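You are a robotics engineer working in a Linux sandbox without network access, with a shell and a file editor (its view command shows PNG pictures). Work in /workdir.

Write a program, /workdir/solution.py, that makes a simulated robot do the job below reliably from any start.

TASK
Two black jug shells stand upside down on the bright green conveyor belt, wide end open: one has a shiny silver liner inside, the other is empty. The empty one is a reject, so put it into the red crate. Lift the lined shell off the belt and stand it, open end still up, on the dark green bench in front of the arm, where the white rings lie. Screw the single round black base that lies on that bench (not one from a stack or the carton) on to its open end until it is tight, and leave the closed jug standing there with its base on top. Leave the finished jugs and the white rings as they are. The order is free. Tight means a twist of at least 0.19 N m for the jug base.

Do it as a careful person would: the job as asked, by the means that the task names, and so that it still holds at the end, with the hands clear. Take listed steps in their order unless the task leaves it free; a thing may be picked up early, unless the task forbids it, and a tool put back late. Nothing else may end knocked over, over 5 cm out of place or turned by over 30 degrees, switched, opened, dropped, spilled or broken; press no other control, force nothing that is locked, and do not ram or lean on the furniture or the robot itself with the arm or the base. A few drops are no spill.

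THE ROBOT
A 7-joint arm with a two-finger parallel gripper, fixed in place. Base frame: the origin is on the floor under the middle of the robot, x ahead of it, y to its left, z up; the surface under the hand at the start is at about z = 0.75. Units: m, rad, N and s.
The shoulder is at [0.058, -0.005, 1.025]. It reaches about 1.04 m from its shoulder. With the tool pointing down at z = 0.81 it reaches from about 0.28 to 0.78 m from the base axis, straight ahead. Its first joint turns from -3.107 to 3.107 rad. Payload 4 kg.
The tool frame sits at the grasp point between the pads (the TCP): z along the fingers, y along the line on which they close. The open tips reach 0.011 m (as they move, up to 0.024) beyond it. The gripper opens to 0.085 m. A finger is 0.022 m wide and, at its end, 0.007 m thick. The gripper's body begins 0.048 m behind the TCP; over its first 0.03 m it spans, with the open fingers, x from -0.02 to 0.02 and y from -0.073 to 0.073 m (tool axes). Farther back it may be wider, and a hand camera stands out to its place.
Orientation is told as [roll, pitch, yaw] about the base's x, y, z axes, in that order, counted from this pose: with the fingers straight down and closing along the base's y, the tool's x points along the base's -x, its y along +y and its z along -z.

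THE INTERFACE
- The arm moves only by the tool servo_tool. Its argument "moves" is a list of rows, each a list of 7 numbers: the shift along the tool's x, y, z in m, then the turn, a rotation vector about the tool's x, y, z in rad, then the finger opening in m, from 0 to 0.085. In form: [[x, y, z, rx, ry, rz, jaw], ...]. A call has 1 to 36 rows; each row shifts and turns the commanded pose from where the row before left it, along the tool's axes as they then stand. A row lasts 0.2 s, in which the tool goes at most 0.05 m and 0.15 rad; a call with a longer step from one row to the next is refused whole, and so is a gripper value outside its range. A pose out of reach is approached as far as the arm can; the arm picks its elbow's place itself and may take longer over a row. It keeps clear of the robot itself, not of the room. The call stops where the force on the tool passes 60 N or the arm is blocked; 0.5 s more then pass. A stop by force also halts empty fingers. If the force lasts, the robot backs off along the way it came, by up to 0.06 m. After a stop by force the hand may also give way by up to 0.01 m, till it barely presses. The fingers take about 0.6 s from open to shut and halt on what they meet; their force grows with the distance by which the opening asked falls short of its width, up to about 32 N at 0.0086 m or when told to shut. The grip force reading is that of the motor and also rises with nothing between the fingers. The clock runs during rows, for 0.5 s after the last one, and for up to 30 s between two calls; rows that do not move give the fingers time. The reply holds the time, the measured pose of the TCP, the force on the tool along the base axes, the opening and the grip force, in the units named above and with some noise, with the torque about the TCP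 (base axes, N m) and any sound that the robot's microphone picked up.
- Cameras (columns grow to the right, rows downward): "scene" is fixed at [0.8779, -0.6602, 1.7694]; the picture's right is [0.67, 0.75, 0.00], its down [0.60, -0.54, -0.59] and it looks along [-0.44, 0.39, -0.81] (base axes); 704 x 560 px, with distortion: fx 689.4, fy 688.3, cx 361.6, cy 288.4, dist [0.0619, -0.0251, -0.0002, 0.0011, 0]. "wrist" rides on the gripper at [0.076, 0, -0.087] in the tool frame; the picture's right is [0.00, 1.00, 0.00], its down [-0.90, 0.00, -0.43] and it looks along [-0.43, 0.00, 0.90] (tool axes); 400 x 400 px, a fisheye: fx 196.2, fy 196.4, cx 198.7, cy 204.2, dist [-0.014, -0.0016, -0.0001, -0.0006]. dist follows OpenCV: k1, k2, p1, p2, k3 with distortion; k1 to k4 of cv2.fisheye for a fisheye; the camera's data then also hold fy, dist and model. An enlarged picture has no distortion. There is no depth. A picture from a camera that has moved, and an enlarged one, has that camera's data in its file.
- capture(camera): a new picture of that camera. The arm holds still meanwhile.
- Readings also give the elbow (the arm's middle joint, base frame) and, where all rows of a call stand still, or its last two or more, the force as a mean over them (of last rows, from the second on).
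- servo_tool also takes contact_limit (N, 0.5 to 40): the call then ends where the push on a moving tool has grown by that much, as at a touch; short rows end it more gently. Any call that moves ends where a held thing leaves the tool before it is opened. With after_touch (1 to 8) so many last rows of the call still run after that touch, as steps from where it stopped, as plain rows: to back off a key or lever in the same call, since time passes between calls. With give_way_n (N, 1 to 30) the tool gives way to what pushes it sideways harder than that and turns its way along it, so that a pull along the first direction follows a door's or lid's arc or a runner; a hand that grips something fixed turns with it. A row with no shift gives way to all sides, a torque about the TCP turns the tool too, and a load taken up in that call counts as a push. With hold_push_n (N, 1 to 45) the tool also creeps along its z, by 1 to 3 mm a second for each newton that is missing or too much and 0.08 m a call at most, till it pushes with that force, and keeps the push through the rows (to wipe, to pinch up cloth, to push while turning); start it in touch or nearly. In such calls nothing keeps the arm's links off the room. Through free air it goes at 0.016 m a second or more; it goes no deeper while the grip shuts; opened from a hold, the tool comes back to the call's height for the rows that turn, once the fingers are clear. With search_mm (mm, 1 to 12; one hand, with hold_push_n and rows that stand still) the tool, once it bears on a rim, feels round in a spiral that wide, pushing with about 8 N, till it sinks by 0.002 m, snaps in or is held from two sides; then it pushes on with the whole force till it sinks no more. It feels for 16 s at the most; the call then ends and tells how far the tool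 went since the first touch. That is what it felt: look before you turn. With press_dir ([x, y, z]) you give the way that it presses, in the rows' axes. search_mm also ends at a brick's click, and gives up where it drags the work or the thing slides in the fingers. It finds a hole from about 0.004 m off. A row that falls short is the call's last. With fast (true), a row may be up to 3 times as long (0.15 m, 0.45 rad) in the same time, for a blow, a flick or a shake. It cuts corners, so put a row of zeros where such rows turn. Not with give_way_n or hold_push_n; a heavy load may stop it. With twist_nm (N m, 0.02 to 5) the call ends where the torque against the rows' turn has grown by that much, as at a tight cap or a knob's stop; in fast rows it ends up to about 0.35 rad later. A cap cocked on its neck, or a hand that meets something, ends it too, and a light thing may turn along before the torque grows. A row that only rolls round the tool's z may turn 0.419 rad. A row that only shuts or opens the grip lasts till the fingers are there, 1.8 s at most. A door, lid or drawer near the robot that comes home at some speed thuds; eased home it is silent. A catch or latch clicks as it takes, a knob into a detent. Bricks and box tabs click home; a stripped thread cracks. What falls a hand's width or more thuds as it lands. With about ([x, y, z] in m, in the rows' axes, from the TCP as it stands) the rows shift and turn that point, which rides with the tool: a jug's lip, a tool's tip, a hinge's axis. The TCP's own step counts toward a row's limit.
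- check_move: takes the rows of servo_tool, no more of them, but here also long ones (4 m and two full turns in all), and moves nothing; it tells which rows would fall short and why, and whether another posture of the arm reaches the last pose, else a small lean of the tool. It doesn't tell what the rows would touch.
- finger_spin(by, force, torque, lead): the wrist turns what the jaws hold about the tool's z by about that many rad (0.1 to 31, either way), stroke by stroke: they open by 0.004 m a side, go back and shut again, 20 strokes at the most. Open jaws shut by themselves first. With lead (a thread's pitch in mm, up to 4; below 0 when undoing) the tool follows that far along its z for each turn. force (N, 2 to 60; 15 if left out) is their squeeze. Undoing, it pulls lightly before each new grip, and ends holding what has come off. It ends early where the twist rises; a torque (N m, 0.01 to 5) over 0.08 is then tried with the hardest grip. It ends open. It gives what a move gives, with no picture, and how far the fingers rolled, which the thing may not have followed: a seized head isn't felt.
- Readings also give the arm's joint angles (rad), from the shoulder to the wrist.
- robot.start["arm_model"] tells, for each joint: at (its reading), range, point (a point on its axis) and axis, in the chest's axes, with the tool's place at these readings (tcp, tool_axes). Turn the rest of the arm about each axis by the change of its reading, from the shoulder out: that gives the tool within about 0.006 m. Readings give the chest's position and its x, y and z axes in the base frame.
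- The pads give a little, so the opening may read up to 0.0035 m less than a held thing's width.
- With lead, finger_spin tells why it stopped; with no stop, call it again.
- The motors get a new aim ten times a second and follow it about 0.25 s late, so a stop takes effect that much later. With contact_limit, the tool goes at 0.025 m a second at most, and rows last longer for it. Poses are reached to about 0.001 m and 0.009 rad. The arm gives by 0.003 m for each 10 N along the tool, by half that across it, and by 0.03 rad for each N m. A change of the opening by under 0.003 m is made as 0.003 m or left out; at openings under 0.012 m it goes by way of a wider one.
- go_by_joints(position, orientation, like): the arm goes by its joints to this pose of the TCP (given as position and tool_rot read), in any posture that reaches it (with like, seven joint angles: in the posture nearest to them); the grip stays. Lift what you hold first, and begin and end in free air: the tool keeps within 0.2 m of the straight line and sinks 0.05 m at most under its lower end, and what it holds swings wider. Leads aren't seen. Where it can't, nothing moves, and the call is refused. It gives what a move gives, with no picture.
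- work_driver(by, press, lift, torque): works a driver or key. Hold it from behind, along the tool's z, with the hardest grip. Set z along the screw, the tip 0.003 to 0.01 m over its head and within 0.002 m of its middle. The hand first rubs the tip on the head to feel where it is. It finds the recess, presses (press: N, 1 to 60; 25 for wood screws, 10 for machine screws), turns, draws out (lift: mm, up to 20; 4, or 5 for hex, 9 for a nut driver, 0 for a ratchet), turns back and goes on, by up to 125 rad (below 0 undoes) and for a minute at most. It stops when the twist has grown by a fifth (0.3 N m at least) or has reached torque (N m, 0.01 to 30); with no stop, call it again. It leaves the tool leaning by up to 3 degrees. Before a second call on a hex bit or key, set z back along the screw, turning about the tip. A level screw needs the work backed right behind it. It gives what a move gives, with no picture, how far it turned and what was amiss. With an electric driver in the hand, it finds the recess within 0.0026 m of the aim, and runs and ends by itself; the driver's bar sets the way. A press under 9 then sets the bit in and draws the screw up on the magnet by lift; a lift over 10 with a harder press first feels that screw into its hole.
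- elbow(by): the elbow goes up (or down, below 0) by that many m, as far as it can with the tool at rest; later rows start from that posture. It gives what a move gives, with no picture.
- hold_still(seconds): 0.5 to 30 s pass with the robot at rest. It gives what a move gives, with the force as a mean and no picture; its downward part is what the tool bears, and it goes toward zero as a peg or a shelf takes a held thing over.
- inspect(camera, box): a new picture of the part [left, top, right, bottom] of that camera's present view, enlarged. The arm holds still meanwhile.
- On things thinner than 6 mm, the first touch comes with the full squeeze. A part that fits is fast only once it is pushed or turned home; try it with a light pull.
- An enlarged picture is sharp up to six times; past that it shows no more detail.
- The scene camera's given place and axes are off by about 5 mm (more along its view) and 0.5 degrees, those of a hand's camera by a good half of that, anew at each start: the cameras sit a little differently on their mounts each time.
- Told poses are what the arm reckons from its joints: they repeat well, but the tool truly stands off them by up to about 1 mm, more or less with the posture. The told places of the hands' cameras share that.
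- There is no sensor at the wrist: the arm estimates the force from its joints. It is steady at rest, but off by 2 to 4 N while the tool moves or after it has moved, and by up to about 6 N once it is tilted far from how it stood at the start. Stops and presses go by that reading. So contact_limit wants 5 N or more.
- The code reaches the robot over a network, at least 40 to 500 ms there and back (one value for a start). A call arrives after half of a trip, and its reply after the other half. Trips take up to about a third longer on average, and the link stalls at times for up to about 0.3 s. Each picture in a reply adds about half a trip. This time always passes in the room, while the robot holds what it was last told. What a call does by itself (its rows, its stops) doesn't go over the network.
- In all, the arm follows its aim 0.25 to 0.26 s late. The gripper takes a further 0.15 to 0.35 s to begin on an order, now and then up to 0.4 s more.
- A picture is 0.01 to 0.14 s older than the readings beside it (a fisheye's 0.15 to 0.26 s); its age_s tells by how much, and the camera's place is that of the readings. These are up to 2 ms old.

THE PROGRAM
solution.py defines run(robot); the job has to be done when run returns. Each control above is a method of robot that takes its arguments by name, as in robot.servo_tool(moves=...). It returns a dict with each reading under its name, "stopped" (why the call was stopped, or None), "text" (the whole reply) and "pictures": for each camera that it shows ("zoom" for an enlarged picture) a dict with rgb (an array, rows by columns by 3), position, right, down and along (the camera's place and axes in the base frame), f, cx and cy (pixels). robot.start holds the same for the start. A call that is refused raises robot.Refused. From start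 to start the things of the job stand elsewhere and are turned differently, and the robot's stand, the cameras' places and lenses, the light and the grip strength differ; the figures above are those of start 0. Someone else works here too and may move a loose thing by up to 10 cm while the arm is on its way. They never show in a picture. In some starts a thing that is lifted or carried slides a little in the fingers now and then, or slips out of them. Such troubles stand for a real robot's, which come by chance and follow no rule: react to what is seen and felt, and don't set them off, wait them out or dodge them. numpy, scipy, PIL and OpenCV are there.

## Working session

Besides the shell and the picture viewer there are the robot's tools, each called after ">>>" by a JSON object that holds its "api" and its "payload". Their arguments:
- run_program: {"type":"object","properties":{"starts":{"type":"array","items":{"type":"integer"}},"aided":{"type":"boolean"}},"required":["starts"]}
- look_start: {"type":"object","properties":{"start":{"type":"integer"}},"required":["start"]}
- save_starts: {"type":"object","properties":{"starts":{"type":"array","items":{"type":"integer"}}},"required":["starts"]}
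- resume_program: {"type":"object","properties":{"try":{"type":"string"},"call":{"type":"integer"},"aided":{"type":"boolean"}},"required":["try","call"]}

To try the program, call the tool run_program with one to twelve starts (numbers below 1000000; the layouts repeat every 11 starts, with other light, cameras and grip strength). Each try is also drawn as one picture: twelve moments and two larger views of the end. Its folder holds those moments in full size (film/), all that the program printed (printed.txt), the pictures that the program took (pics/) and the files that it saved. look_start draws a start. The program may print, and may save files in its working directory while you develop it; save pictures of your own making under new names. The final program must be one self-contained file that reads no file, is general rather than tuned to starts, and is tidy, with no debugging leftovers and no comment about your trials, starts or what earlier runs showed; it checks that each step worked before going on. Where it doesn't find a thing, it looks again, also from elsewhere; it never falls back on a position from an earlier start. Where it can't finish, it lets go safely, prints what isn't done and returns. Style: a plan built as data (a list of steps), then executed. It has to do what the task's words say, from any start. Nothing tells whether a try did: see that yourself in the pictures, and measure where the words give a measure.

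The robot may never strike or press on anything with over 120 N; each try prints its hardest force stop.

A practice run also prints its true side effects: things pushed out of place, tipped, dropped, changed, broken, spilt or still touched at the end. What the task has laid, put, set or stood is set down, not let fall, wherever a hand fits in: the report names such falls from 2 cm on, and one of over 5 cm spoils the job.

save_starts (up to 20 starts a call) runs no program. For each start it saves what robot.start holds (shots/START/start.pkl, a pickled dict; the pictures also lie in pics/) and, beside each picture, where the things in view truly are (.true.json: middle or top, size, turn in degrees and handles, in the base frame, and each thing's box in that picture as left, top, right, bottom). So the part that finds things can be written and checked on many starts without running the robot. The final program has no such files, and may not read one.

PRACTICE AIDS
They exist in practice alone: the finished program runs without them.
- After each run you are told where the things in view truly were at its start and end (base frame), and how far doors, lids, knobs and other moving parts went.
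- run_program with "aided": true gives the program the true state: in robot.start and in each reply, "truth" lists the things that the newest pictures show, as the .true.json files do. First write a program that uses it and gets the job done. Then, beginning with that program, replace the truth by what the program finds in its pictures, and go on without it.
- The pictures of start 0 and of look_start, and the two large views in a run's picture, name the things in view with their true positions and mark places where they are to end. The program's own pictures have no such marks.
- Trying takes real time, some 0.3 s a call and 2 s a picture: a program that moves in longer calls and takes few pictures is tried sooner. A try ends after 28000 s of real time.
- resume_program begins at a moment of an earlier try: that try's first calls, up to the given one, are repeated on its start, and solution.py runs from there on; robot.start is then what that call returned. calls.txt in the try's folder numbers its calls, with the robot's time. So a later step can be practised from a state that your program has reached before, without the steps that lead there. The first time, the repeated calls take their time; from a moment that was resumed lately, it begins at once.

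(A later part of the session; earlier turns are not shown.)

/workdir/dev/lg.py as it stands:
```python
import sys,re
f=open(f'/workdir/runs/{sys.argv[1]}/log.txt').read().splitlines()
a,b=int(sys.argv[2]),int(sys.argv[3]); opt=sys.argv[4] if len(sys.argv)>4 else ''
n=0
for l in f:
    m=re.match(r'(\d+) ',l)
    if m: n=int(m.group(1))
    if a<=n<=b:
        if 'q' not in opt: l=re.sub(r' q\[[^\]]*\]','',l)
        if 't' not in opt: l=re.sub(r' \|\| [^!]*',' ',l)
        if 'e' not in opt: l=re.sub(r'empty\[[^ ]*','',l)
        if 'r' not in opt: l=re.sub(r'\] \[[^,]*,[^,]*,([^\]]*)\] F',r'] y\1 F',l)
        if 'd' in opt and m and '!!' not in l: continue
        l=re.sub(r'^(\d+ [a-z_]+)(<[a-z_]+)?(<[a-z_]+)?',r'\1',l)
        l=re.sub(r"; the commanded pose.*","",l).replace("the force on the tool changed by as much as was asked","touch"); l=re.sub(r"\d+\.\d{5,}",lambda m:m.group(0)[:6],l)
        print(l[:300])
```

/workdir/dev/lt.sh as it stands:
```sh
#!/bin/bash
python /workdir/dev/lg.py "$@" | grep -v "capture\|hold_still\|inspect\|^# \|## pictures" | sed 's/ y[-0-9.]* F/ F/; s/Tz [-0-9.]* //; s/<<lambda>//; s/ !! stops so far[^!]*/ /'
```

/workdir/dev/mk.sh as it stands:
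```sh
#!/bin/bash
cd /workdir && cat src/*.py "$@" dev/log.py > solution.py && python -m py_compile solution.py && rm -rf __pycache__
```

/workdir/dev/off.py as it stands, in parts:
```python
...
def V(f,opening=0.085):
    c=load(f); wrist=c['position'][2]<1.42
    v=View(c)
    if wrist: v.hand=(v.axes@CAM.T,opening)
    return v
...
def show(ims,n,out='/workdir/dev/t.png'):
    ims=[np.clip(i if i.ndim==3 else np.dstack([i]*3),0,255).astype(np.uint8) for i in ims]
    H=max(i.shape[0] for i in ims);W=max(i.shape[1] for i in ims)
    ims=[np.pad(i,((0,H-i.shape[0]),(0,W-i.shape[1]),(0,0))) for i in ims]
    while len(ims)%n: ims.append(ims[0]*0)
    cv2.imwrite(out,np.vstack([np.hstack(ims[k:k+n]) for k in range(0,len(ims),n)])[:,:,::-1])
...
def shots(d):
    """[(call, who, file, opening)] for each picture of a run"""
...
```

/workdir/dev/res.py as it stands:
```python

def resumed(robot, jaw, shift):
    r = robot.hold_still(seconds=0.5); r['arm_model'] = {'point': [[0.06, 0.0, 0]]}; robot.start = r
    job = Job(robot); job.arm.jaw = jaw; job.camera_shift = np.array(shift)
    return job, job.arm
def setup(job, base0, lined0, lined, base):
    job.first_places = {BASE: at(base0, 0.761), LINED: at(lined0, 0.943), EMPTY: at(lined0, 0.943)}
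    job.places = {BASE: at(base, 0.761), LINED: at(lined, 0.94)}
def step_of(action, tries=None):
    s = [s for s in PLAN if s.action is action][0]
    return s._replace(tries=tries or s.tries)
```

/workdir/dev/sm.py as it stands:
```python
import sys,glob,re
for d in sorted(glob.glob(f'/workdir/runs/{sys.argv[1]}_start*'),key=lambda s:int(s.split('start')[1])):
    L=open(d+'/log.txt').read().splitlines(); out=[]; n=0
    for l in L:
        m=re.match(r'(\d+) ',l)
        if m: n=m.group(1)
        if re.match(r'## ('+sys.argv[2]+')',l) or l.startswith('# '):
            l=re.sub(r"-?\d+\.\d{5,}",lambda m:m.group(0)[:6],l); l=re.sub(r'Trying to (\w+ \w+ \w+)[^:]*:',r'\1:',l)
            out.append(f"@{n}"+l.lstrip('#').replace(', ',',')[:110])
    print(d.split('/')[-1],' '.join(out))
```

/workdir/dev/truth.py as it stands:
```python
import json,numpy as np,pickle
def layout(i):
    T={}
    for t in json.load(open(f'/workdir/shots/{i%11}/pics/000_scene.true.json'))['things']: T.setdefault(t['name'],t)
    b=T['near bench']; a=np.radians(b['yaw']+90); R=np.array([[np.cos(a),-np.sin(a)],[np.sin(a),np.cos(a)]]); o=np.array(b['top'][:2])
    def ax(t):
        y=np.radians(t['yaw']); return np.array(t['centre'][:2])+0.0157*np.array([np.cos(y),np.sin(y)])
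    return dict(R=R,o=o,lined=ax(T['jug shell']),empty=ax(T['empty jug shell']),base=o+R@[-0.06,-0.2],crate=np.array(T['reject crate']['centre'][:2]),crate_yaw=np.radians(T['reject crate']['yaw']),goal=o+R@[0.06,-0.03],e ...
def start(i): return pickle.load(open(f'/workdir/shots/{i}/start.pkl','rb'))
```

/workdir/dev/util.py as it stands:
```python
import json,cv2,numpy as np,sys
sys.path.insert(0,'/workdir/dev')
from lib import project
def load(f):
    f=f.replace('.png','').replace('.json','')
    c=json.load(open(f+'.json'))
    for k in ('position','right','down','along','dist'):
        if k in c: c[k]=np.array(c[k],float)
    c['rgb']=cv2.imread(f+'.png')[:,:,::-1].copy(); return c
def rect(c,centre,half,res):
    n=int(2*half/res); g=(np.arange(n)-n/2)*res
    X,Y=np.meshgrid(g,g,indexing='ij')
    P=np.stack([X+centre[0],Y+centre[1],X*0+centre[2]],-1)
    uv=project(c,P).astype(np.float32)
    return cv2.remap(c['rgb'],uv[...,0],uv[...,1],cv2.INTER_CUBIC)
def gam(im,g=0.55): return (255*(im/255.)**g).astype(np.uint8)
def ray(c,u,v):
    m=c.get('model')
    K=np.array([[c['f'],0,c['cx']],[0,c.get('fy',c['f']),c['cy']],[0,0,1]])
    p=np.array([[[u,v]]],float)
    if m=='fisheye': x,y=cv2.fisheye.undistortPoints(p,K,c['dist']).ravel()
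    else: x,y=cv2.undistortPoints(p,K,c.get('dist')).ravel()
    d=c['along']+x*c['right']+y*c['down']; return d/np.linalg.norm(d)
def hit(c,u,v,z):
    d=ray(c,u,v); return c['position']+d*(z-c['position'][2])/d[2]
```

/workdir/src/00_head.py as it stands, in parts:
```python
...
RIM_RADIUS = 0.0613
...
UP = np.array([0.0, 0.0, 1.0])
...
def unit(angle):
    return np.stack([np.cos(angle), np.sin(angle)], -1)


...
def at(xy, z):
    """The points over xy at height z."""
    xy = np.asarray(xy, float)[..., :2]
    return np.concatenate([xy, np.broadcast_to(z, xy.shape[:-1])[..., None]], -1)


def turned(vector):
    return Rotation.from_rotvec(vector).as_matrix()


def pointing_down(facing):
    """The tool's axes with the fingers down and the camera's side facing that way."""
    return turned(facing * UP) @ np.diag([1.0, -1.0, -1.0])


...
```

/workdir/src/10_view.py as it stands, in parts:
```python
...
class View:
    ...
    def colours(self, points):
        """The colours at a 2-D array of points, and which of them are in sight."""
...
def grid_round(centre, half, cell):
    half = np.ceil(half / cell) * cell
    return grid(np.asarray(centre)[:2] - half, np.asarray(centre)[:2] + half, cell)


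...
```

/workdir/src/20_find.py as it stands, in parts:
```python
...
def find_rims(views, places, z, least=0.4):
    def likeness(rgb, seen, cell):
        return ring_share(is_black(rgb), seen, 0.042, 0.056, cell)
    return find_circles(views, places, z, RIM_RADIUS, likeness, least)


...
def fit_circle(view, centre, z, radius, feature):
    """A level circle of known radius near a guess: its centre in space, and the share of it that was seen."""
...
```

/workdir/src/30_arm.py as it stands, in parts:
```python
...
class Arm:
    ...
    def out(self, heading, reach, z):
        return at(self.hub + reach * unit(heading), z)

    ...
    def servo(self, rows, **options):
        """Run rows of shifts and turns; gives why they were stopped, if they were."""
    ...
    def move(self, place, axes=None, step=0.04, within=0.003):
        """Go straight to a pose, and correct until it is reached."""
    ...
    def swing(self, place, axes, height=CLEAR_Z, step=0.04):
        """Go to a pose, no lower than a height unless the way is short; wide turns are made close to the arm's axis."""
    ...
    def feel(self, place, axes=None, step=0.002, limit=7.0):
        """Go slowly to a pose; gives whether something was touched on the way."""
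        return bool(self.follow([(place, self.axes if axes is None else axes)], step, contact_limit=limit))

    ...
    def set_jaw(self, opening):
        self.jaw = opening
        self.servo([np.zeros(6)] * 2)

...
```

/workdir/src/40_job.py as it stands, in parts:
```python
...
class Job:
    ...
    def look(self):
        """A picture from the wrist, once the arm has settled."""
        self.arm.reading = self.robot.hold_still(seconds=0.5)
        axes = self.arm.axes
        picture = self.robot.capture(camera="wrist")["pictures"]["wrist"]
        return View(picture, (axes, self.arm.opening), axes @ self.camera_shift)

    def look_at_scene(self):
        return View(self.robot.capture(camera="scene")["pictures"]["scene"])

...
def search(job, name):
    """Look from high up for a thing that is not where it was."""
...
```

```bash
cd /workdir; python dev/sm.py 039 'outline' | sed 's/outline //g; s/set the base: the base is not over the shell/X/g' | cut -c1-330; for r in 146 149; do n=$(grep "left the tool" runs/039_start$r/log.txt | grep crate_shell | head -1 | cut -d' ' -f1); dev/lt.sh 039_start$r $((n-8)) $((n+22)) | cut -c1-150; done;  dev/lt.sh 039_start148 146 175 | cut -c1-150
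```

```text
039_start140 @41 stand the lined: the lined shell has slid down in the fingers @98 [1.4144,0.9685] @98 [1.8671]
039_start141 @74 [1.5640,0.8806] @74 [2.1240] @99 set the base: the base does not sit level in the shell @128 set the base: the base does not sit level in the shell
039_start142 @74 [1.5746,1.4622] @74 [1.9775]
039_start143 @74 [1.4328,1.0257] @74 [1.8385]
039_start144 @80 [1.3688,0.5654] @80 [0.9570]
039_start145 @77 [1.5384,0.8950] @77 [1.8988]
039_start146 @77 [1.3769,0.2186] @77 [1.0882] @77 X @125 [1.3932,0.3185] @125 [1.0541] @125 X @172 [1.3954,0.2800] @172 [1.2321] @172 X @217 set the base: the fingers do not get down beside the base's screw @262 [1.3664,0.2474] @262 [1.0835] @262 X @309 [1.3833,0.2689] @309 [1.0247] @309 X @357 [1.3772,0.1979] @357 [1.0631] @357
039_start147 @74 [1.5052,1.1022] @74 [1.9680]
039_start148 @81 [1.4635,0.8385] @81 [1.9551] @194 put the empty: the empty shell cannot be pinned down @250 put the empty: the empty shell cannot be pinned down @306 put the empty: the empty shell cannot be pinned down @311 Not done: put the empty shell into the crate
039_start149 @74 [1.4136,1.1871] @74 [1.8479] @170 put the empty: stopped in row 4: the held thing left the tool @189 put the empty: the fingers met the shell's rim @203 put the empty: the fingers met the shell's rim @209 Not done: put the empty shell into the crate
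039_start150 @74 [1.4933,0.8733] @74 [1.9990]
039_start151 @78 [1.4206,1.0803] @78 [1.9420]
## rim [0.675, 0.211] 0.3356 [0.6757, 0.2184, 0.9413] 0.4889
370 move [1] t719.6 [0.6313,0.1765,0.9753] F[-0.2,-1.1,-0.6] o 0.0237 0.1
371 feel [13,9.0] t723.0 [0.6315,0.1759,0.9097] F[1.1,-0.5,-0.8] o 0.0237 0.1
372 set_jaw [2] t724.5 [0.6313,0.1758,0.9099] F[0.6,-1.1,-0.7] o 0.0051 39.7
373 move [6] t726.4 [0.6319,0.1761,0.9358] F[0.5,0.3,-2.8] o 0.0051 40.1
## in hand [-0.0007, -0.0023, 0.0011] 0.1944 0.0051
376 move [8] t730.2 [0.5611,0.034,0.9366] F[0.6,0.4,-2.9] o 0.0051 39.8
377 crate_shell [15] t731.6 [0.5452,0.0307,1.0892] F[-0.1,-0.6,-0.2] o 0.0 33.6 !! stopped in row 4: the held thing left the tool
381 set_jaw [2] t734.9 [0.5452,0.0307,1.0892] F[0.5,-0.8,-0.4] o 0.024 0.1
382 ease_off [8] t737.2 [0.5447,0.0312,1.1294] F[-0.8,0.1,-1.0] o 0.024 0.1
383 swing [17] t740.5 [0.3429,0.2917,1.166] F[1.0,-0.2,-1.6] o 0.024 0.0 !! out of reach,approached as far as the arm can: row 11 (row 11: joint 1 at 
387 set_jaw [2] t743.6 [0.3426,0.2906,1.166] F[1.2,0.0,-1.0] o 0.0279 0.0
388 ease_off [8] t744.9 [0.3429,0.2892,1.1785] F[1.0,-0.7,-2.1] o 0.0279 0.0 !! out of reach,approached as far as the arm can: row 3 (row 3: joint 1 a
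389 swing [7] t746.0 [0.3382,0.2917,1.1797] F[0.0,0.7,-1.9] o 0.0279 0.0 !! out of reach,approached as far as the arm can: row 2 (row 2: joint 1 at it
393 set_jaw [2] t749.4 [0.3382,0.2918,1.1796] F[0.1,0.7,-1.8] o 0.0321 0.1
394 ease_off [8] t751.3 [0.3405,0.2891,1.2021] F[0.8,-0.1,0.1] o 0.0321 0.0 !! out of reach,approached as far as the arm can: row 6 (row 6: joint 1 at
395 swing [8] t753.6 [0.4107,0.0804,1.1902] F[1.6,-0.3,-0.2] o 0.0321 0.0
## rim [0.593, -0.435] 0.6102 [0.5951, -0.4333, 0.9427] 0.5833
163 move [1] t256.5 [0.5361,-0.4175,0.9768] F[0.3,-1.1,1.0] o 0.024 0.0
164 feel [14,9.0] t259.9 [0.536,-0.4191,0.9103] F[0.7,-1.2,0.8] o 0.024 0.1
165 set_jaw [2] t261.2 [0.536,-0.4193,0.9101] F[0.7,-2.0,0.3] o 0.0035 16.0
166 move [6] t263.0 [0.5358,-0.4193,0.9361] F[-0.1,-1.1,-1.9] o 0.0033 15.6
## in hand [0.0, 0.0, 0.0] 0.0 0.0033
169 move [4] t265.6 [0.4664,-0.4018,0.9364] F[1.7,-0.7,-0.4] o 0.0033 15.7
170 crate_shell [15] t266.9 [0.4512,-0.3894,1.0975] F[-0.6,-1.5,0.0] o 0.0 16.2 !! stopped in row 4: the held thing left the tool
174 set_jaw [2] t269.6 [0.4512,-0.3894,1.0976] F[-0.8,-1.7,-0.3] o 0.024 0.1
175 ease_off [8] t271.8 [0.451,-0.3889,1.1381] F[0.6,-1.6,-0.3] o 0.024 0.1
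176 swing [20] t276.4 [0.4136,0.0642,1.1895] F[0.5,-1.5,-1.2] o 0.024 0.0
## crate floor 0.0 1.0
179 swing [20] t282.1 [0.4531,-0.3876,0.9913] F[0.1,-1.7,1.1] o 0.024 0.0
182 swing [14] t286.6 [0.3787,-0.1679,1.1896] F[0.7,-1.6,0.2] o 0.024 0.1
## shine [0.2453, -0.4067, 0.943] 0.0
## search empty shell [array([ 0.2452, -0.4067])]
185 swing [11] t290.7 [0.198,-0.3686,0.9944] F[0.2,-1.5,-0.3] o 0.024 0.1
## rim [0.2433, -0.4087] 0.6194 [0.2474, -0.4075, 0.9376] 0.6167
188 move [1] t292.7 [0.2002,-0.3677,0.9745] F[0.3,-1.3,-0.1] o 0.024 0.1
189 feel [13,9.0] t294.0 [0.2011,-0.3679,0.9696] F[0.8,-0.8,1.3] o 0.024 0.0 !! stopped in row 4: touch
146 spin [2,33,0.7] t276.7 [0.2155,-0.3875,0.9553] F[-1.5,-3.3,34.1] o 0.0872 2.2
147 spin [2,33,0.7] t278.0 [0.2154,-0.387,0.9555] F[-1.3,-4.1,32.7] o 0.0872 2.9
148 ease_off [8] t279.8 [0.2153,-0.3813,0.9641] F[-1.7,-2.4,-1.7] o 0.0852 0.0 !! stopped in row 6: the held thing left the tool
149 ease_off [8] t282.3 [0.2151,-0.3809,1.0046] F[-0.6,0.2,-3.2] o 0.0852 0.2
## twists 33 -0.02 [-0.08, 0.0, -0.02, 0.18, 0.4, 0.31, 0.45, 0.33, 0.45, 0.38, 0.38, 0.31, 0.45] 0.364
150 swing [7] t284.5 [0.2156,-0.3807,1.0128] F[1.4,-2.2,-2.1] o 0.0852 0.1
153 swing [11] t289.5 [0.2155,-0.3811,1.0127] F[-1.6,-0.8,0.4] o 0.0852 0.0
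## measured [0.2163, -0.3885, 0.9408] 0.8009 0.8809
## sink 0.004
156 swing [22] t297.4 [0.6252,-0.3412,0.9927] F[0.5,-1.1,0.5] o 0.0244 0.1
## rim [0.76, -0.356] 0.8229 [0.7614, -0.3564, 0.9427] 0.7
159 swing [9] t302.1 [0.7134,-0.3947,0.9927] F[0.2,-3.1,-0.6] o 0.0244 0.1
162 swing [22] t309.3 [0.4107,-0.0786,1.1897] F[-1.6,-2.7,-0.6] o 0.0244 0.0
## search empty shell []
165 swing [6] t313.2 [0.4139,0.0644,1.1898] F[-1.1,-2.0,-0.6] o 0.0244 0.1
## search empty shell []
168 swing [10] t318.0 [0.3521,-0.2101,1.1898] F[-1.5,-0.1,-2.4] o 0.0244 0.1
## shine [0.7554, -0.3564, 0.943] 0.0
## search empty shell [array([ 0.7554, -0.3564])]
171 swing [13] t323.7 [0.7074,-0.3941,0.9923] F[-1.0,-2.0,-0.1] o 0.0244 0.0
174 swing [22] t330.9 [0.4118,-0.0803,1.1908] F[0.5,-0.2,-1.0] o 0.0244 0.0
```

```bash
cd /workdir && grep -ln "sideways" dev/*.py dev/old/*/*.py dev/old/*.py 2>/dev/null; grep -n "def " dev/old/src_a/25_fit.py; cat > /tmp/a.py <<'E'
exec(open('/workdir/dev/off.py').read())
ims=[]
for r,n in (('039_start146',377),('039_start149',170),('039_start148',156)):
  S=[s for s in shots(r) if s[0]>n][:2]
  for s in S:
    im=cv2.imread(s[2])[:,:,::-1]
    if im.shape[1]>400: im=im[160:560,200:600]
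    ims.append(255*(im/255.)**0.7)
show([ims[i] for i in (0,2,4,1,3,5)],3)
E
python /tmp/a.py; for n in 45 64 80 100 150 165; do grep "^$n " runs/039_start147/log.txt | grep -o "^[0-9]* [a-z_]*\|q\[[^]]*\]" | tr '\n' ' '; echo; done; grep -o "^[0-9]* swing<look_round\|q\[[^]]*\]" runs/039_start146/log.txt | grep -A1 "look_round" | grep -v "^--" | tr '\n' ' '
```

```text
dev/fit.py
dev/old/src_a/25_fit.py
dev/old/src_b/25_fit.py
dev/old/src_c/25_fit.py
dev/old/src_d/25_fit.py
5:def sideways(axis):
12:def spokes(first, second, angles):
21:    def __init__(self, view, near, blur):
29:    def along(self, points, tangents):
37:def best_values(score, guess, spans):
45:def base_axes(values):
50:def base_curves(values):
60:def fit_base(views, guess, span):
69:        def supports(rows):
45 move q[-0.3,0.5,0.1,1.3,-0.1,1.4,-2.4] 
64 pinch_base q[-2.4,1.2,-0.5,2.0,-0.8,1.2,1.3] 
80 swing q[-0.5,0.4,-0.0,1.5,0.0,1.3,-1.7] 
100 swing q[-1.1,0.6,-1.0,1.5,0.5,1.3,2.2] 
150 look 
165 move q[0.5,0.2,-0.1,1.7,0.0,1.2,-1.1] 
3 swing<look_round q[-0.7,0.1,0.8,1.3,-0.1,1.8,-1.4] 6 swing<look_round q[-0.3,0.1,0.5,1.3,-0.1,1.8,-1.5] 9 swing<look_round q[0.1,0.1,0.2,1.3,-0.0,1.8,-1.5] 12 swing<look_round q[0.6,0.1,-0.2,1.3,0.0,1.8,-1.6] 25 swing<look_round q[-0.5,0.1,-0.3,1.3,0.0,1.7,-1.6] 28 swing<look_round q[-0.2,0.2,-0.6,1.2,0.1,1.8,-1.7] 95 swing<look_round q[-0.8,0.1,0.0,1.3,-0.0,1.8,-1.6] 143 swing<look_round q[-0.9,0.1,-0.1,1.3,0.0,1.8,-1.6] 190 swing<look_round q[-0.8,0.1,0.0,1.3,0.0,1.8,-1.6] 232 swing<look_round q[-0.8,0.1,0.1,1.3,-0.0,1.7,-1.5] 280 swing<look_round q[-0.8,0.1,0.1,1.3,-0.0,1.8,-1.6] 327 swing<look_round q[-0.8,0.1,0.1,1.3,-0.0,1.8,-1.6] 383 swing<look_round q[3.1,-0.5,1.7,1.3,0.5,1.8,-1.8] 389 swing<look_round q[3.1,-0.5,1.6,1.2,0.5,1.8,-1.9] 395 swing<look_round q[2.3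,-0.4,1.6,1.3,0.4,1.8,-2.0] 
```

View /workdir/dev/t.png

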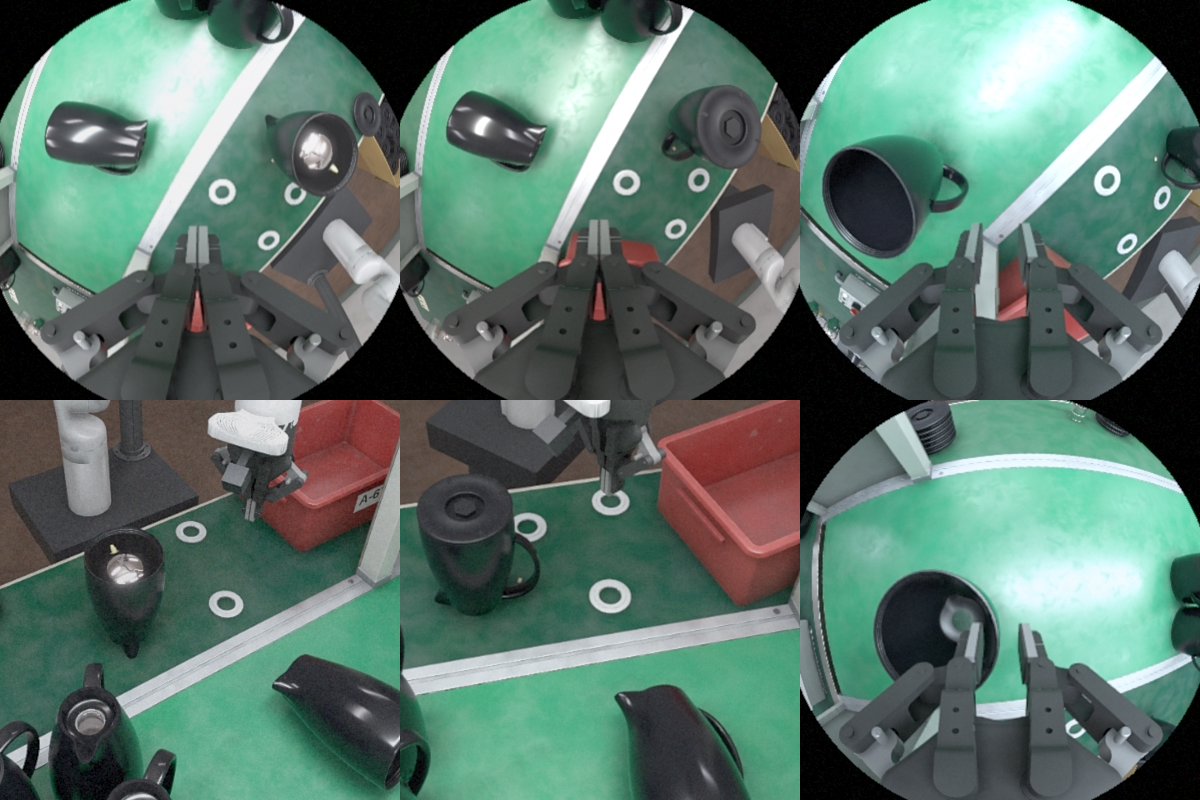

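```bash
cd /workdir && awk '$1>=330 && $1<=383' runs/039_start146/log.txt | grep -v "hold_still\|set_jaw\|feel" | grep "q\[" | sed 's/<.* t[0-9.]* \(\[[^]]*\]\).*q\(\[[^]]*\]\).*/ \1 \2/; s/ \[[0-9]*\] t[0-9.]* \(\[[^]]*\]\).*q\(\[[^]]*\]\).*/ \1 \2/' | cut -c1-100; cat > /tmp/a.py <<'E'
exec(open('/workdir/dev/off.py').read())
for s in [s for s in shots('039_start148') if s[0]>159 and 'home_in' in s[1]][:3]:
    v=V(s[2],s[3]); g=np.array([0.7614,-0.3564,0.943])
    print(s[0],find_rims([v],grid_round(g,0.16,0.002),g[2],0.1)[:2],fit_circle(v,g,g[2],RIM_RADIUS,light_line))
for r in sorted(glob.glob('/workdir/runs/039_*')):
    s=[s for s in shots(r) if s[1].startswith('look<lay_base')][0]
    L=open(f'{r}/log.txt').read().splitlines()
    sh=eval(re.findall(r'\[[^\]]*\]',[l for l in L if l.startswith('## calibration')][-1])[0])[2:]
    i=[k for k,l in enumerate(L) if l.startswith(f'{s[0]} ')][0]
    g=at(eval(re.findall(r'\[[^\]]*\]',[l for l in L[:i] if l.startswith('## rim')][-1])[1]),0.94)
    v=V(s[2],s[3]); v.eye=v.eye+v.hand[0]@sh
    f=find_rims([v],grid_round(g,0.16,0.002),g[2],0.1)
    c,share=fit_circle(v,f[0][0],g[2],RIM_RADIUS,light_line)
    print(r[-3:],[(np.round(p-g[:2],4),round(x,2)) for p,x in f[:2]],c-g,round(share,2))
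E
python /tmp/a.py; grep -n "def " dev/fit.py
```

```text
330 swing [0.2292,-0.3292,0.8254] [-1.0,0.5,0.1,2.1,-0.1,0.6,-1.6]
333 swing [0.2301,-0.3294,0.8255] [-1.2,0.5,-0.2,2.1,0.2,0.6,-0.7]
336 move [0.2293,-0.3314,0.7916] [-1.0,0.6,0.1,2.1,-0.1,0.5,-1.4]
337 move [0.2307,-0.331,0.7925] [-1.0,0.6,0.1,2.1,-0.1,0.5,-1.4]
340 move [0.228,-0.3336,0.784] [-1.0,0.6,0.1,2.1,-0.1,0.5,-1.4]
342 ease_off [0.2283,-0.3328,0.824] [-1.0,0.5,0.1,2.1,-0.1,0.6,-1.4]
343 swing [0.4097,-0.0988,0.984] [-0.5,0.2,-0.3,1.8,0.1,1.1,-1.4]
346 pinch_base [0.1223,-0.331,0.9603] [0.3,-1.2,2.3,2.0,-0.5,1.2,0.8]
347 pinch_base [0.122,-0.3318,0.9004] [0.3,-1.4,2.3,1.9,-0.4,1.1,0.9]
350 move [0.1234,-0.3312,0.7581] [0.4,-1.7,2.5,1.7,-0.3,1.1,1.0]
353 pinch_base [0.1692,-0.332,0.9002] [0.4,-1.4,2.3,2.0,-0.5,1.0,0.9]
354 lay_base_on_shell [0.2548,-0.2834,1.0218] [0.9,-1.2,2.1,1.7,-0.4,1.6,0.5]
355 move [0.3461,-0.1653,1.024] [1.0,-1.2,2.0,2.1,-0.5,1.1,0.7]
361 let_go [0.1675,-0.3326,0.9012] [0.4,-1.4,2.3,2.0,-0.5,1.0,0.9]
365 ease_off [0.1274,-0.3325,0.7564] [0.4,-1.7,2.5,1.7,-0.3,1.1,1.0]
366 move [0.1282,-0.331,1.02] [0.3,-1.1,2.2,2.0,-0.6,1.2,0.8]
367 swing [0.6327,0.1652,0.9929] [3.0,-0.9,2.2,1.0,0.6,1.6,-1.4]
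370 move [0.6313,0.1765,0.9753] [3.1,-0.9,2.2,1.0,0.6,1.5,-1.4]
373 move [0.6319,0.1761,0.9358] [3.0,-0.9,2.3,1.1,0.7,1.4,-1.5]
376 move [0.5611,0.034,0.9366] [2.6,-0.7,2.2,1.5,0.6,1.2,-1.5]
377 crate_shell [0.5452,0.0307,1.0892] [2.6,-0.6,2.1,1.2,0.5,1.6,-1.4]
382 ease_off [0.5447,0.0312,1.1294] [2.7,-0.5,2.1,1.1,0.5,1.7,-1.4]
383 swing [0.3429,0.2917,1.166] [3.1,-0.5,1.7,1.3,0.5,1.8,-1.8]
161 [] (array([ 0.7634, -0.3567,  0.9412]), 0.4888888888888889)
173 [(array([ 0.7634, -0.3624]), 0.13009254036793638)] (array([ 0.7632, -0.3567,  0.9408]), 0.5111111111111111)
185 [(array([ 0.7634, -0.3624]), 0.14432177229417723)] (array([ 0.7634, -0.3566,  0.9409]), 0.5111111111111111)
140 [(array([0., 0.]), 0.55)] [-0.0014 -0.0006  0.0022] 0.52
141 [(array([ 0.   , -0.002]), 0.52)] [ 0.0003 -0.0009  0.001 ] 0.54
142 [(array([ 0.002, -0.002]), 0.53)] [ 0.     -0.0019  0.0021] 0.48
143 [(array([-0.002,  0.   ]), 0.48)] [ 0.0015 -0.0003  0.0003] 0.47
144 [(array([-0.   , -0.002]), 0.54)] [ 0.0018  0.0026 -0.0014] 0.56
145 [(array([ 0.   , -0.002]), 0.52)] [-0.0014 -0.0023  0.0028] 0.46
146 [(array([-0.   , -0.002]), 0.56)] [ 0.0028  0.003  -0.0011] 0.61
147 [(array([-0.002, -0.002]), 0.52)] [-0.0017 -0.0022  0.0019] 0.46
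148 [(array([-0.002,  0.   ]), 0.49)] [-0.0015 -0.0005  0.0018] 0.52
149 [(array([0., 0.]), 0.57)] [-0.0006 -0.001   0.0019] 0.49
150 [(array([-0.002,  0.   ]), 0.53)] [ 0.0007 -0.0005  0.0006] 0.56
151 [(array([-0.002,  0.   ]), 0.5)] [-0.0003 -0.0003  0.    ] 0.44
1:def sideways(axis):
7:def circle(centre, axis, radius, count=60):
14:    def __init__(self, view, near, blur):
21:    def along(self, points, tangents):
28:def best_values(score, guess, spans):
33:def normal_of(t):
36:def hexagon(centre, axis, turn, width=HEXAGON_WIDTH):
```

```bash
cd /workdir; cat > /tmp/q.py <<'E'
import re,glob,sys
for d in sorted(glob.glob('/workdir/runs/'+sys.argv[1])):
    L=[l for l in open(d+'/log.txt') if ' q[' in l]; out=[]
    for a,b in zip(L,L[1:]):
        if re.match(r'\d+ pinch_base',b) and 'look_down' in a:
            t=lambda l: float(re.search(r' t([0-9.]+) ',l).group(1)); q=lambda l: re.search(r'q(\[[^]]*\])',l).group(1)
            out.append(f"{t(b)-t(a):.1f}s {q(a)}->{q(b)}"+(' !!'+b.split('!!',1)[1][:150] if '!!' in b else ''))
    print(d[-3:],' | '.join(out))
E
python /tmp/q.py '039*'; grep "^34[3-7] " runs/039_start146/log.txt | cut -c1-330; python - <<'E'
import pickle
s=pickle.load(open('/workdir/shots/3/start.pkl','rb')); m=s['arm_model']; print({k:m[k] for k in m})
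E
cat > /tmp/a.py <<'E'
exec(open('/workdir/dev/off.py').read())
for r,n,g in (('039_start148',159,[0.7634,-0.3564]),('039_start146',367,[0.6757,0.2184])):
  s=[s for s in shots(r) if s[0]>n][0]
  v=V(s[2],s[3]); rgb,seen=v.colours(at(g+0.05*unit(np.linspace(0,6,12))[None],0.943)); print(np.round(rgb[seen]).astype(int).tolist())
E
python /tmp/a.py
```

```text
140 4.9s [-1.6,0.3,-0.4,1.7,0.1,1.1,-1.2]->[-2.8,0.9,0.0,2.1,-1.1,1.6,1.5]
141 4.6s [-0.8,0.4,-0.5,1.6,0.2,1.2,-1.3]->[-2.5,1.1,-0.5,2.0,-0.9,1.3,1.2]
142 4.6s [-0.8,0.4,-0.4,1.6,0.2,1.2,-1.3]->[-2.5,1.1,-0.6,2.1,-0.8,1.2,1.2]
143 5.7s [-1.3,0.4,-0.3,1.6,0.1,1.2,-1.3]->[-2.8,0.9,0.1,2.1,-1.1,1.7,1.5]
144 5.5s [-0.7,0.2,-0.5,1.8,0.1,1.1,-1.4]->[-2.1,1.0,0.1,2.0,-1.0,1.8,1.4]
145 4.9s [-0.5,0.4,-0.0,1.6,0.0,1.2,-1.1]->[-2.4,1.0,-0.4,2.1,-0.9,1.4,1.3]
146 5.0s [-0.8,0.2,-0.6,1.8,0.2,1.1,-1.5]->[-2.2,1.0,0.0,2.0,-1.0,1.7,1.4] | 5.6s [-0.6,0.2,-0.4,1.8,0.1,1.1,-1.4]->[-2.1,1.0,0.2,2.0,-1.0,1.8,1.5] | 4.9s [-0.7,0.2,-0.5,1.8,0.1,1.1,-1.4]->[-2.1,1.0,0.2,2.0,-1.0,1.8,1.5] | 5.7s [-0.5,0.2,-0.3,1.8,0.1,1.1,-1.4]->[-2.1,1.0,0.2,2.0,-1.0,1.8,1.5] | 5.1s [-0.6,0.2,-0.4,1.8,0.1,1.1,-1.4]->[-2.0,1.0,0.3,2.0,-1.0,1.9,1.5] | 5.5s [-0.5,0.2,-0.3,1.8,0.1,1.1,-1.4]->[0.3,-1.2,2.3,2.0,-0.5,1.2,0.8]
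147 4.9s [-0.6,0.4,-0.2,1.6,0.1,1.2,-1.2]->[-2.5,1.1,-0.5,2.1,-0.9,1.3,1.2]
148 5.7s [-1.3,0.3,-0.2,1.7,0.1,1.1,-1.2]->[-2.7,0.9,0.2,2.1,-1.1,1.8,1.6]
149 4.6s [-1.3,0.4,-0.2,1.6,0.1,1.2,-1.3]->[-2.7,1.0,0.2,2.1,-1.1,1.7,1.5]
150 5.3s [-1.6,0.4,-0.7,1.6,0.3,1.2,-1.5]->[-3.0,1.0,-0.2,2.1,-1.0,1.5,1.4]
151 5.3s [-1.3,0.4,-0.1,1.5,0.0,1.2,-1.2]->[-2.8,0.9,0.1,2.1,-1.1,1.7,1.5]
343 swing<<lambda><home_in [14] t657.5 [0.4097,-0.0988,0.984] [0.005,0.0,1.558] F[0.8,0.2,-0.2] Tz -0.05 o 0.0852 0.2 q[-0.5,0.2,-0.3,1.8,0.1,1.1,-1.4]
344 look<home_in<look_down_on hold_still[0.5] t658.7 [0.4095,-0.0996,0.9839] [0.002,-0.002,1.557] F[0.7,0.2,0.0] Tz -0.05 o 0.0852 0.1 q[-0.5,0.2,-0.3,1.8,0.1,1.1,-1.4]
345 look<home_in<look_down_on capture['wrist']
346 pinch_base<lay_base_on_shell<seat_base [12] t664.2 [0.1223,-0.331,0.9603] [-1.574,0.004,1.555] F[-0.2,3.9,-1.2] Tz -0.38 o 0.0483 0.0 q[0.3,-1.2,2.3,2.0,-0.5,1.2,0.8]
347 pinch_base<lay_base_on_shell<seat_base [2] t665.3 [0.122,-0.3318,0.9004] [-1.569,0.0,1.56] F[0.2,1.7,-2.0] Tz 0.03 o 0.0483 0.0 q[0.3,-1.4,2.3,1.9,-0.4,1.1,0.9]
{'at': [0.01065, 0.01379, 0.21555, 1.36834, -0.00384, 1.75842, -2.93669], 'range': [[-3.05433, 3.05433], [-2.19911, 2.19911], [-3.05433, 3.05433], [0.03491, 2.53073], [-3.05433, 3.05433], [-2.04204, 2.04204], [-3.05433, 3.05433]], 'point': [[0.06, 0.0, -0.1284], [0.0601, -0.0054, 0.0], [0.063, -0.0117, 0.2104], [0.0672, -0.0054, 0.4207], [0.269, -0.0407, 0.4598], [0.3709, -0.0617, 0.4798], [0.3712, -0.0614, 0.3123]], 'axis': [[0.0, 0.0, 1.0], [-0.0106, 0.9999, 0.0], [-0.0138, -0.0001, -0.9999], [0.2035, 0.9791, -0.0029], [-0.9618, 0.1993, -0.1879], [0.2028, 0.9792, 0.0008], [-0.0016, -0.0005, 1.0]], 'slides': [False, False, False, False, False, False, False], 'tcp': [0.3714, -0.0613, 0.1703], 'tool_axes': [[-1.0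, -0.0008, -0.0016], [-0.0008, 1.0, 0.0005], [0.0016, 0.0005, -1.0]]}
[[8, 11, 15], [31, 35, 40], [36, 40, 44], [6, 10, 11], [7, 9, 12], [8, 10, 13]]
[[5, 6, 6], [6, 6, 8], [28, 28, 32], [8, 8, 10], [84, 89, 93], [4, 5, 5], [7, 8, 8]]
```

```bash
cd /workdir && grep -h "## calibration" runs/039_start146/log.txt runs/039_start149/log.txt | cut -c1-70; cat > dev/x.py <<'E'

def run(robot):
    job, arm = resumed(robot, 0.085, [0,0,0])
    job.look()
    r = robot.hold_still(seconds=0.5)
    print([x for x in r['truth'] if x['name'].startswith('empty')])
    neck = np.array([0.567, -0.44, 0.8]); d = unit(np.radians(-38))
    for p, a in [(at(neck[:2] + 0.05 * d, 0.93), pointing_down(np.radians(-128))),
                 (at(neck[:2] + 0.0 * d, 0.92), pointing_down(np.radians(-38))),
                 (at(neck[:2] - 0.07 * d, 0.86), turned(-0.5 * np.cross(UP, at(d, 0))) @ pointing_down(np.radians(-128)))]:
        arm.swing(p, a, 0.93)
        job.look()
        robot.inspect(camera='wrist', box=[100, 100, 300, 300])
E
dev/mk.sh dev/res.py dev/x.py
```

```text
## calibration [0.2975, -0.3007, -0.0002, 0.0003, 0.0049] [0.0, -0.0, 
## calibration [0.0335, -0.4583, -0.0026, 0.0002, 0.0004] [0.0, -0.000
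```

>>> {"api": "resume_program", "payload": {"try": "039_start149", "call": 175, "aided": true}}

```text
start 149: the program crashed; ended at 279 s after 5 calls; force stops 0; side effects: none; picture: runs/040_start149/film.png
truly, at the start (base frame, m): empty jug shell middle [0.68, -0.346, 0.848], turned -135.0 degrees; reject crate middle [0.565, -0.008, 0.82], turned 60.0 degrees; jug shell middle [0.534, -0.484, 0.848], turned 15.0 degrees; near bench top [0.218, -0.359, 0.75], turned -135.0 degrees; silicone seal ring middle [0.23, -0.252, 0.752], turned -135.0 degrees; silicone seal ring middle [0.293, -0.672, 0.925], turned 23.0 degrees
truly, at the end (base frame, m): empty jug shell middle [0.643, -0.501, 0.805], turned -141.0 degrees; reject crate middle [0.565, -0.008, 0.82], turned 60.0 degrees; jug shell middle [0.258, -0.397, 0.845], turned -142.0 degrees; silicone seal ring middle [0.414, -0.297, 0.752], turned -95.0 degrees; pressure screw middle [0.246, -0.407, 0.938], turned to 0.0 degrees (shut 0.0, open 900.0); jug base middle [0.246, -0.407, 0.938], turned -164.0 degrees; silicone seal ring middle [0.293, -0.672, 0.925], turned 23.0 degrees; vacuum jug middle [0.289, -0.656, 0.855], turned -76.0 degrees; vacuum jug middle [0.385, -0.754, 0.855], turned -98.0 degrees; silicone seal ring middle [0.383, -0.77, 0.925], turned -51.0 degrees; vacuum jug's liner middle [0.293, -0.672, 0.847], turned 23.0 degrees; vacuum jug's liner middle [0.383, -0.77, 0.847], turned -51.0 degrees; jug base middle [0.293, -0.672, 0.761], turned -76.0 degrees
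truly, parts that move: pressure screw turns from 0 (shut) to 900 (open) degrees: 0 at the start, 0 to 0 on the way, 0 at the end
[{'name': 'empty jug shell', 'centre': [0.643, -0.501, 0.805], 'size': [0.161, 0.129, 0.19], 'yaw': -141.0, 'tilt': 82, 'foot_top_z': [0.697, 0.913], 'handles': [[0.672, -0.436, 0.765]]}]
Traceback (most recent call last):
  File "solution.py", line 1273, in run
    _run(L)
    ~~~~^^^
  File "solution.py", line 1234, in run
    arm.swing(p, a, 0.93)
    ~~~~~~~~~^^^^^^^^^^^^
  File "solution.py", line 585, in swing
    raise Trouble("the arm does not reach the place")
<run_path>.Trouble: the arm does not reach the place
```

```bash
cd /workdir && cat > dev/x.py <<'E'

def run(robot):
    job, arm = resumed(robot, 0.085, [-0.0026, 0.0002, 0.0004])
    neck = np.array([0.5665, -0.4445, 0.8]); d = unit(np.radians(-45))
    lean = lambda a: turned(-a * np.cross(UP, at(d, 0)))
    for p, a in [(at(neck[:2] + 0.02 * d, 0.92), lean(0.2) @ pointing_down(np.radians(-135))),
                 (at(neck[:2] - 0.0 * d, 0.90), lean(0.1) @ pointing_down(np.radians(-45))),
                 (at(neck[:2] - 0.0 * d, 0.90), lean(0.1) @ pointing_down(np.radians(45))),
                 (at(neck[:2] - 0.06 * d, 0.85), lean(0.9) @ pointing_down(np.radians(45)))]:
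        arm.swing(p, a, 0.92)
        job.look()
        robot.inspect(camera='wrist', box=[90, 90, 310, 310])
E
dev/mk.sh dev/res.py dev/x.py
```

```text
(no output)
```

>>> {"api": "resume_program", "payload": {"try": "039_start149", "call": 175}}

```text
start 149: the program ran to its end; ended at 291 s after 17 calls; force stops 0; side effects: none; picture: runs/041_start149/film.png
truly, at the start (base frame, m): empty jug shell middle [0.68, -0.346, 0.848], turned -135.0 degrees; reject crate middle [0.565, -0.008, 0.82], turned 60.0 degrees; jug shell middle [0.534, -0.484, 0.848], turned 15.0 degrees; near bench top [0.218, -0.359, 0.75], turned -135.0 degrees; silicone seal ring middle [0.23, -0.252, 0.752], turned -135.0 degrees; silicone seal ring middle [0.293, -0.672, 0.925], turned 23.0 degrees
truly, at the end (base frame, m): empty jug shell middle [0.643, -0.501, 0.805], turned -141.0 degrees; reject crate middle [0.565, -0.008, 0.82], turned 60.0 degrees; jug shell middle [0.258, -0.397, 0.845], turned -142.0 degrees; silicone seal ring middle [0.414, -0.297, 0.752], turned -95.0 degrees; pressure screw middle [0.246, -0.407, 0.938], turned to 0.0 degrees (shut 0.0, open 900.0); jug base middle [0.246, -0.407, 0.938], turned -164.0 degrees; silicone seal ring middle [0.23, -0.252, 0.752], turned -135.0 degrees; vacuum jug middle [0.289, -0.656, 0.855], turned -76.0 degrees; vacuum jug's liner middle [0.293, -0.672, 0.847], turned 23.0 degrees; silicone seal ring middle [0.293, -0.672, 0.925], turned 23.0 degrees; vacuum jug middle [0.385, -0.754, 0.855], turned -98.0 degrees; vacuum jug's liner middle [0.383, -0.77, 0.847], turned -51.0 degrees; silicone seal ring middle [0.383, -0.77, 0.925], turned -51.0 degrees; jug base middle [0.383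, -0.77, 0.761], turned -98.0 degrees
truly, parts that move: pressure screw turns from 0 (shut) to 900 (open) degrees: 0 at the start, 0 to 0 on the way, 0 at the end
```

```bash
cd /workdir && cat > /tmp/a.py <<'E'
exec(open('/workdir/dev/off.py').read())
S=shots('041_start149'); ims=[]
for s in S:
    im=cv2.imread(s[2])[:,:,::-1]; ims.append(cv2.resize(255*(im/255.)**0.55,(360,360)))
show(ims[0::2]+ims[1::2],4)
E
python /tmp/a.py
```

```text
(no output)
```

View /workdir/dev/t.png

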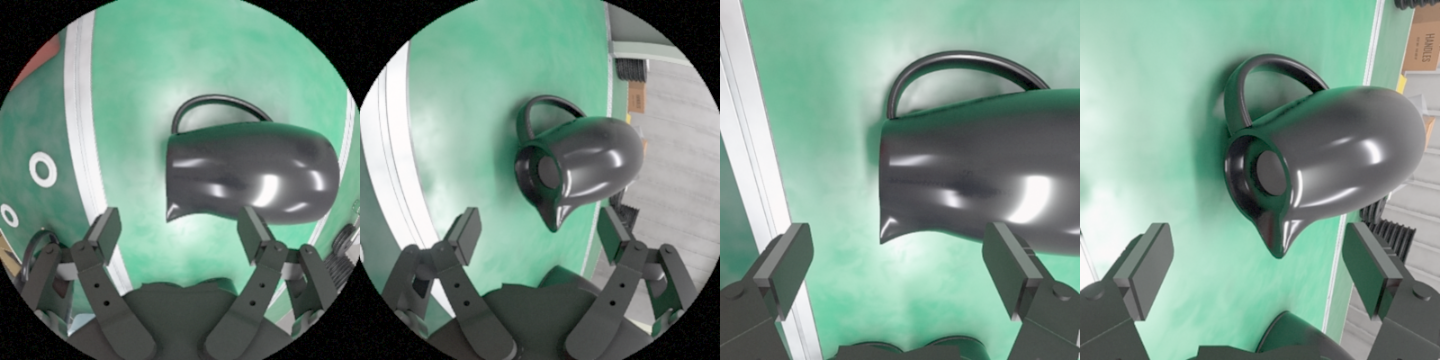

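```bash
cd /workdir && ls runs/041_start149/pics | tr '\n' ' ' | cut -c1-400; cat > dev/x.py <<'E'

def run(robot):
    job, arm = resumed(robot, 0.085, [-0.0026, 0.0002, 0.0004])
    neck = np.array([0.5665, -0.4445, 0.8]); d = unit(np.radians(-45))
    a = at(d * np.cos(0.14), np.sin(0.14)); left = np.cross(UP, at(d, 0)); up = np.cross(a, left)
    z = -(np.cos(0.4) * up - np.sin(0.4) * left)
    axes = np.column_stack([a, np.cross(z, a), z])
    grip = neck + 0.009 * a - 0.002 * z
    arm.swing(grip - 0.08 * z, axes, 0.92)
    job.look(); job.look_at_scene()
    arm.feel(grip, axes, step=0.004)
    job.look()
    arm.set_jaw(0.0)
    job.look(); job.look_at_scene()
    for dz in (0.03, 0.07, 0.12):
        arm.move(arm.place + dz * UP - 0.4 * dz * at(d, 0), step=0.01)
        job.look(); job.look_at_scene()
E
dev/mk.sh dev/res.py dev/x.py
```

```text
210_wrist.json 210_wrist.png 211_zoom.json 211_zoom.png 214_wrist.json 214_wrist.png 215_zoom.json 215_zoom.png 219_wrist.json 219_wrist.png 220_zoom.json 220_zoom.png 223_wrist.json 223_wrist.png 224_zoom.json 224_zoom.png 
```

>>> {"api": "resume_program", "payload": {"try": "039_start149", "call": 175, "aided": true}}

```text
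start 149: the program ran to its end; ended at 298 s after 24 calls; force stops 0; side effects: empty shell is still touched; picture: runs/042_start149/film.png
truly, at the start (base frame, m): empty jug shell middle [0.68, -0.346, 0.848], turned -135.0 degrees; reject crate middle [0.565, -0.008, 0.82], turned 60.0 degrees; jug shell middle [0.534, -0.484, 0.848], turned 15.0 degrees; near bench top [0.218, -0.359, 0.75], turned -135.0 degrees; silicone seal ring middle [0.23, -0.252, 0.752], turned -135.0 degrees; silicone seal ring middle [0.293, -0.672, 0.925], turned 23.0 degrees
truly, at the end (base frame, m): empty jug shell middle [0.58, -0.443, 1.021], turned -144.0 degrees; reject crate middle [0.565, -0.008, 0.82], turned 60.0 degrees; jug shell middle [0.258, -0.397, 0.845], turned -142.0 degrees; jug base middle [0.246, -0.407, 0.938], turned -164.0 degrees; pressure screw middle [0.246, -0.407, 0.938], turned to 0.0 degrees (shut 0.0, open 900.0); silicone seal ring middle [0.414, -0.297, 0.752], turned -95.0 degrees; silicone seal ring middle [0.293, -0.672, 0.925], turned 23.0 degrees; vacuum jug middle [0.289, -0.656, 0.855], turned -76.0 degrees; vacuum jug's liner middle [0.293, -0.672, 0.847], turned 23.0 degrees; silicone seal ring middle [0.383, -0.77, 0.925], turned -51.0 degrees; silicone seal ring middle [0.23, -0.252, 0.752], turned -135.0 degrees; vacuum jug middle [0.385, -0.754, 0.855], turned -98.0 degrees; silicone seal ring middle [0.313, -0.126, 0.752], turned -115.0 degrees; vacuum jug's liner middle [0.383, -0.77, 0.847], turned -51.0 degrees; jug base middle [0.293, -0.672, 0.761], turned -76.0 degrees
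truly, parts that move: pressure screw turns from 0 (shut) to 900 (open) degrees: 0 at the start, 0 to 0 on the way, 0 at the end
```

```bash
cd /workdir && dev/lt.sh 042_start149 0 30 | cut -c1-170; grep -o "empty\[[^ ]*" runs/042_start149/log.txt | uniq; cat > /tmp/a.py <<'E'
exec(open('/workdir/dev/off.py').read())
ims=[]
for f in sorted(glob.glob('/workdir/runs/042_start149/pics/*.png')):
    im=cv2.imread(f)[:,:,::-1]
    if im.shape[1]>400: im=im[160:560,200:600]
    ims.append(cv2.resize(255*(im/255.)**0.6,(330,330)))
show([ims[i] for i in (0,2,3,4,9,10)],3)
E
python /tmp/a.py
```

```text
2 swing [12] t276.8 [0.543,-0.4672,0.8761] F[0.6,0.4,-0.7] o 0.0851 0.0 
6 feel [21,7.0] t283.1 [0.5704,-0.4511,0.8064] F[-1.3,-0.1,0.9] o 0.0851 0.2 !! stopped in row 21: touch
9 set_jaw [2] t286.1 [0.5704,-0.4509,0.808] F[-1.4,0.9,3.4] o 0.0836 18.9 
13 move [4] t288.9 [0.562,-0.4429,0.8371] F[0.3,-0.2,-1.5] o 0.0821 19.4 
17 move [8] t292.3 [0.5421,-0.4229,0.9066] F[-0.8,-0.6,-2.8] o 0.0821 19.6 
21 move [13] t296.8 [0.5079,-0.3892,1.027] F[0.0,-1.2,-2.6] o 0.0821 19.8 
empty[0.643,-0.501,0.805]-141/82
empty[0.643,-0.502,0.805]-142/82
empty[0.634,-0.497,0.831]-144/83
empty[0.614,-0.477,0.901]-144/83
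empty[0.614,-0.477,0.9]-144/83
empty[0.58,-0.443,1.021]-144/83
```

View /workdir/dev/t.png

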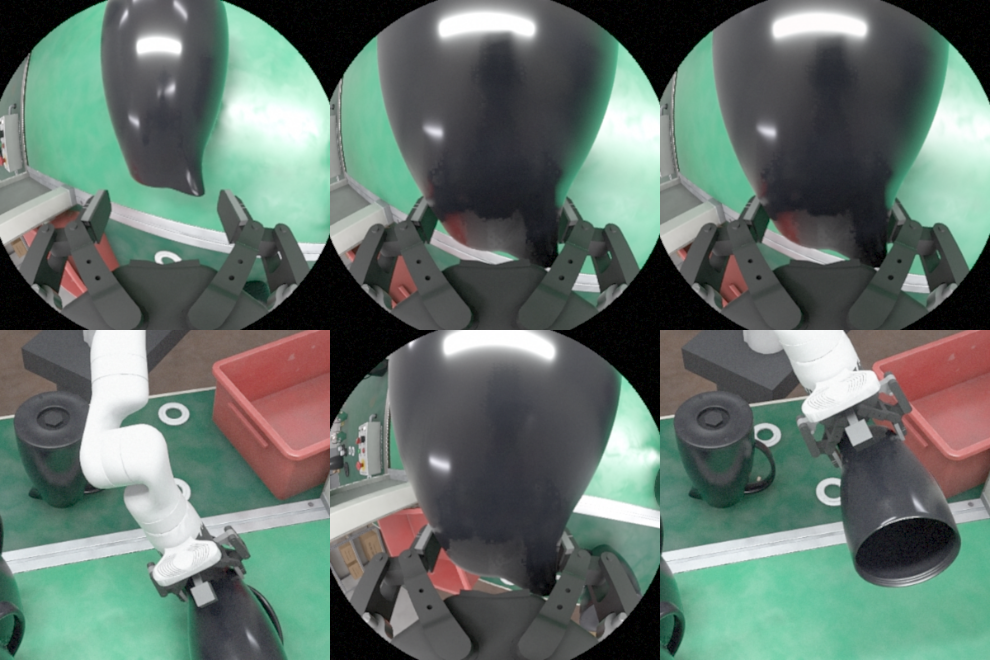

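```bash
cd /workdir && cat > dev/x.py <<'E'

def run(robot):
    job, arm = resumed(robot, 0.085, [-0.0026, 0.0002, 0.0004])
    neck = np.array([0.5665, -0.4445, 0.8]); d = unit(np.radians(-45))
    a = at(d * np.cos(0.14), np.sin(0.14)); left = np.cross(UP, at(d, 0)); up = np.cross(a, left)
    job.look()
    for roll, lean, h in [(0.5, 0.7, 0.004), (0.8, 0.7, 0.004), (0.8, 0.7, -0.003), (0.7, 0.0, 0.004), (0.7, -0.35, 0.004), (0.7, 0.35, 0.002)]:
        top = np.cos(roll) * up - np.sin(roll) * left
        axes = np.column_stack([a, np.cross(-top, a), -top]) @ turned([0, lean, 0])
        z = axes[:, 2]
        grip = neck + h * a
        try:
            arm.swing(grip - 0.06 * z, axes, 0.85)
        except Trouble as e:
            print(roll, lean, e); continue
        t = arm.feel(grip, axes, step=0.003)
        off = (arm.place - grip) @ axes
        arm.set_jaw(0.0); arm.servo([np.zeros(6)] * 2)
        o = arm.opening
        print(roll, lean, h, t, np.round(off, 4), o, [(x['centre'], x['yaw'], x['tilt']) for x in arm.reading['truth'] if x['name'].startswith('empty')])
        arm.set_jaw(0.085)
        arm.move(grip - 0.06 * z, axes, step=0.01)
E
dev/mk.sh dev/res.py dev/x.py
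```

```text
(no output)
```

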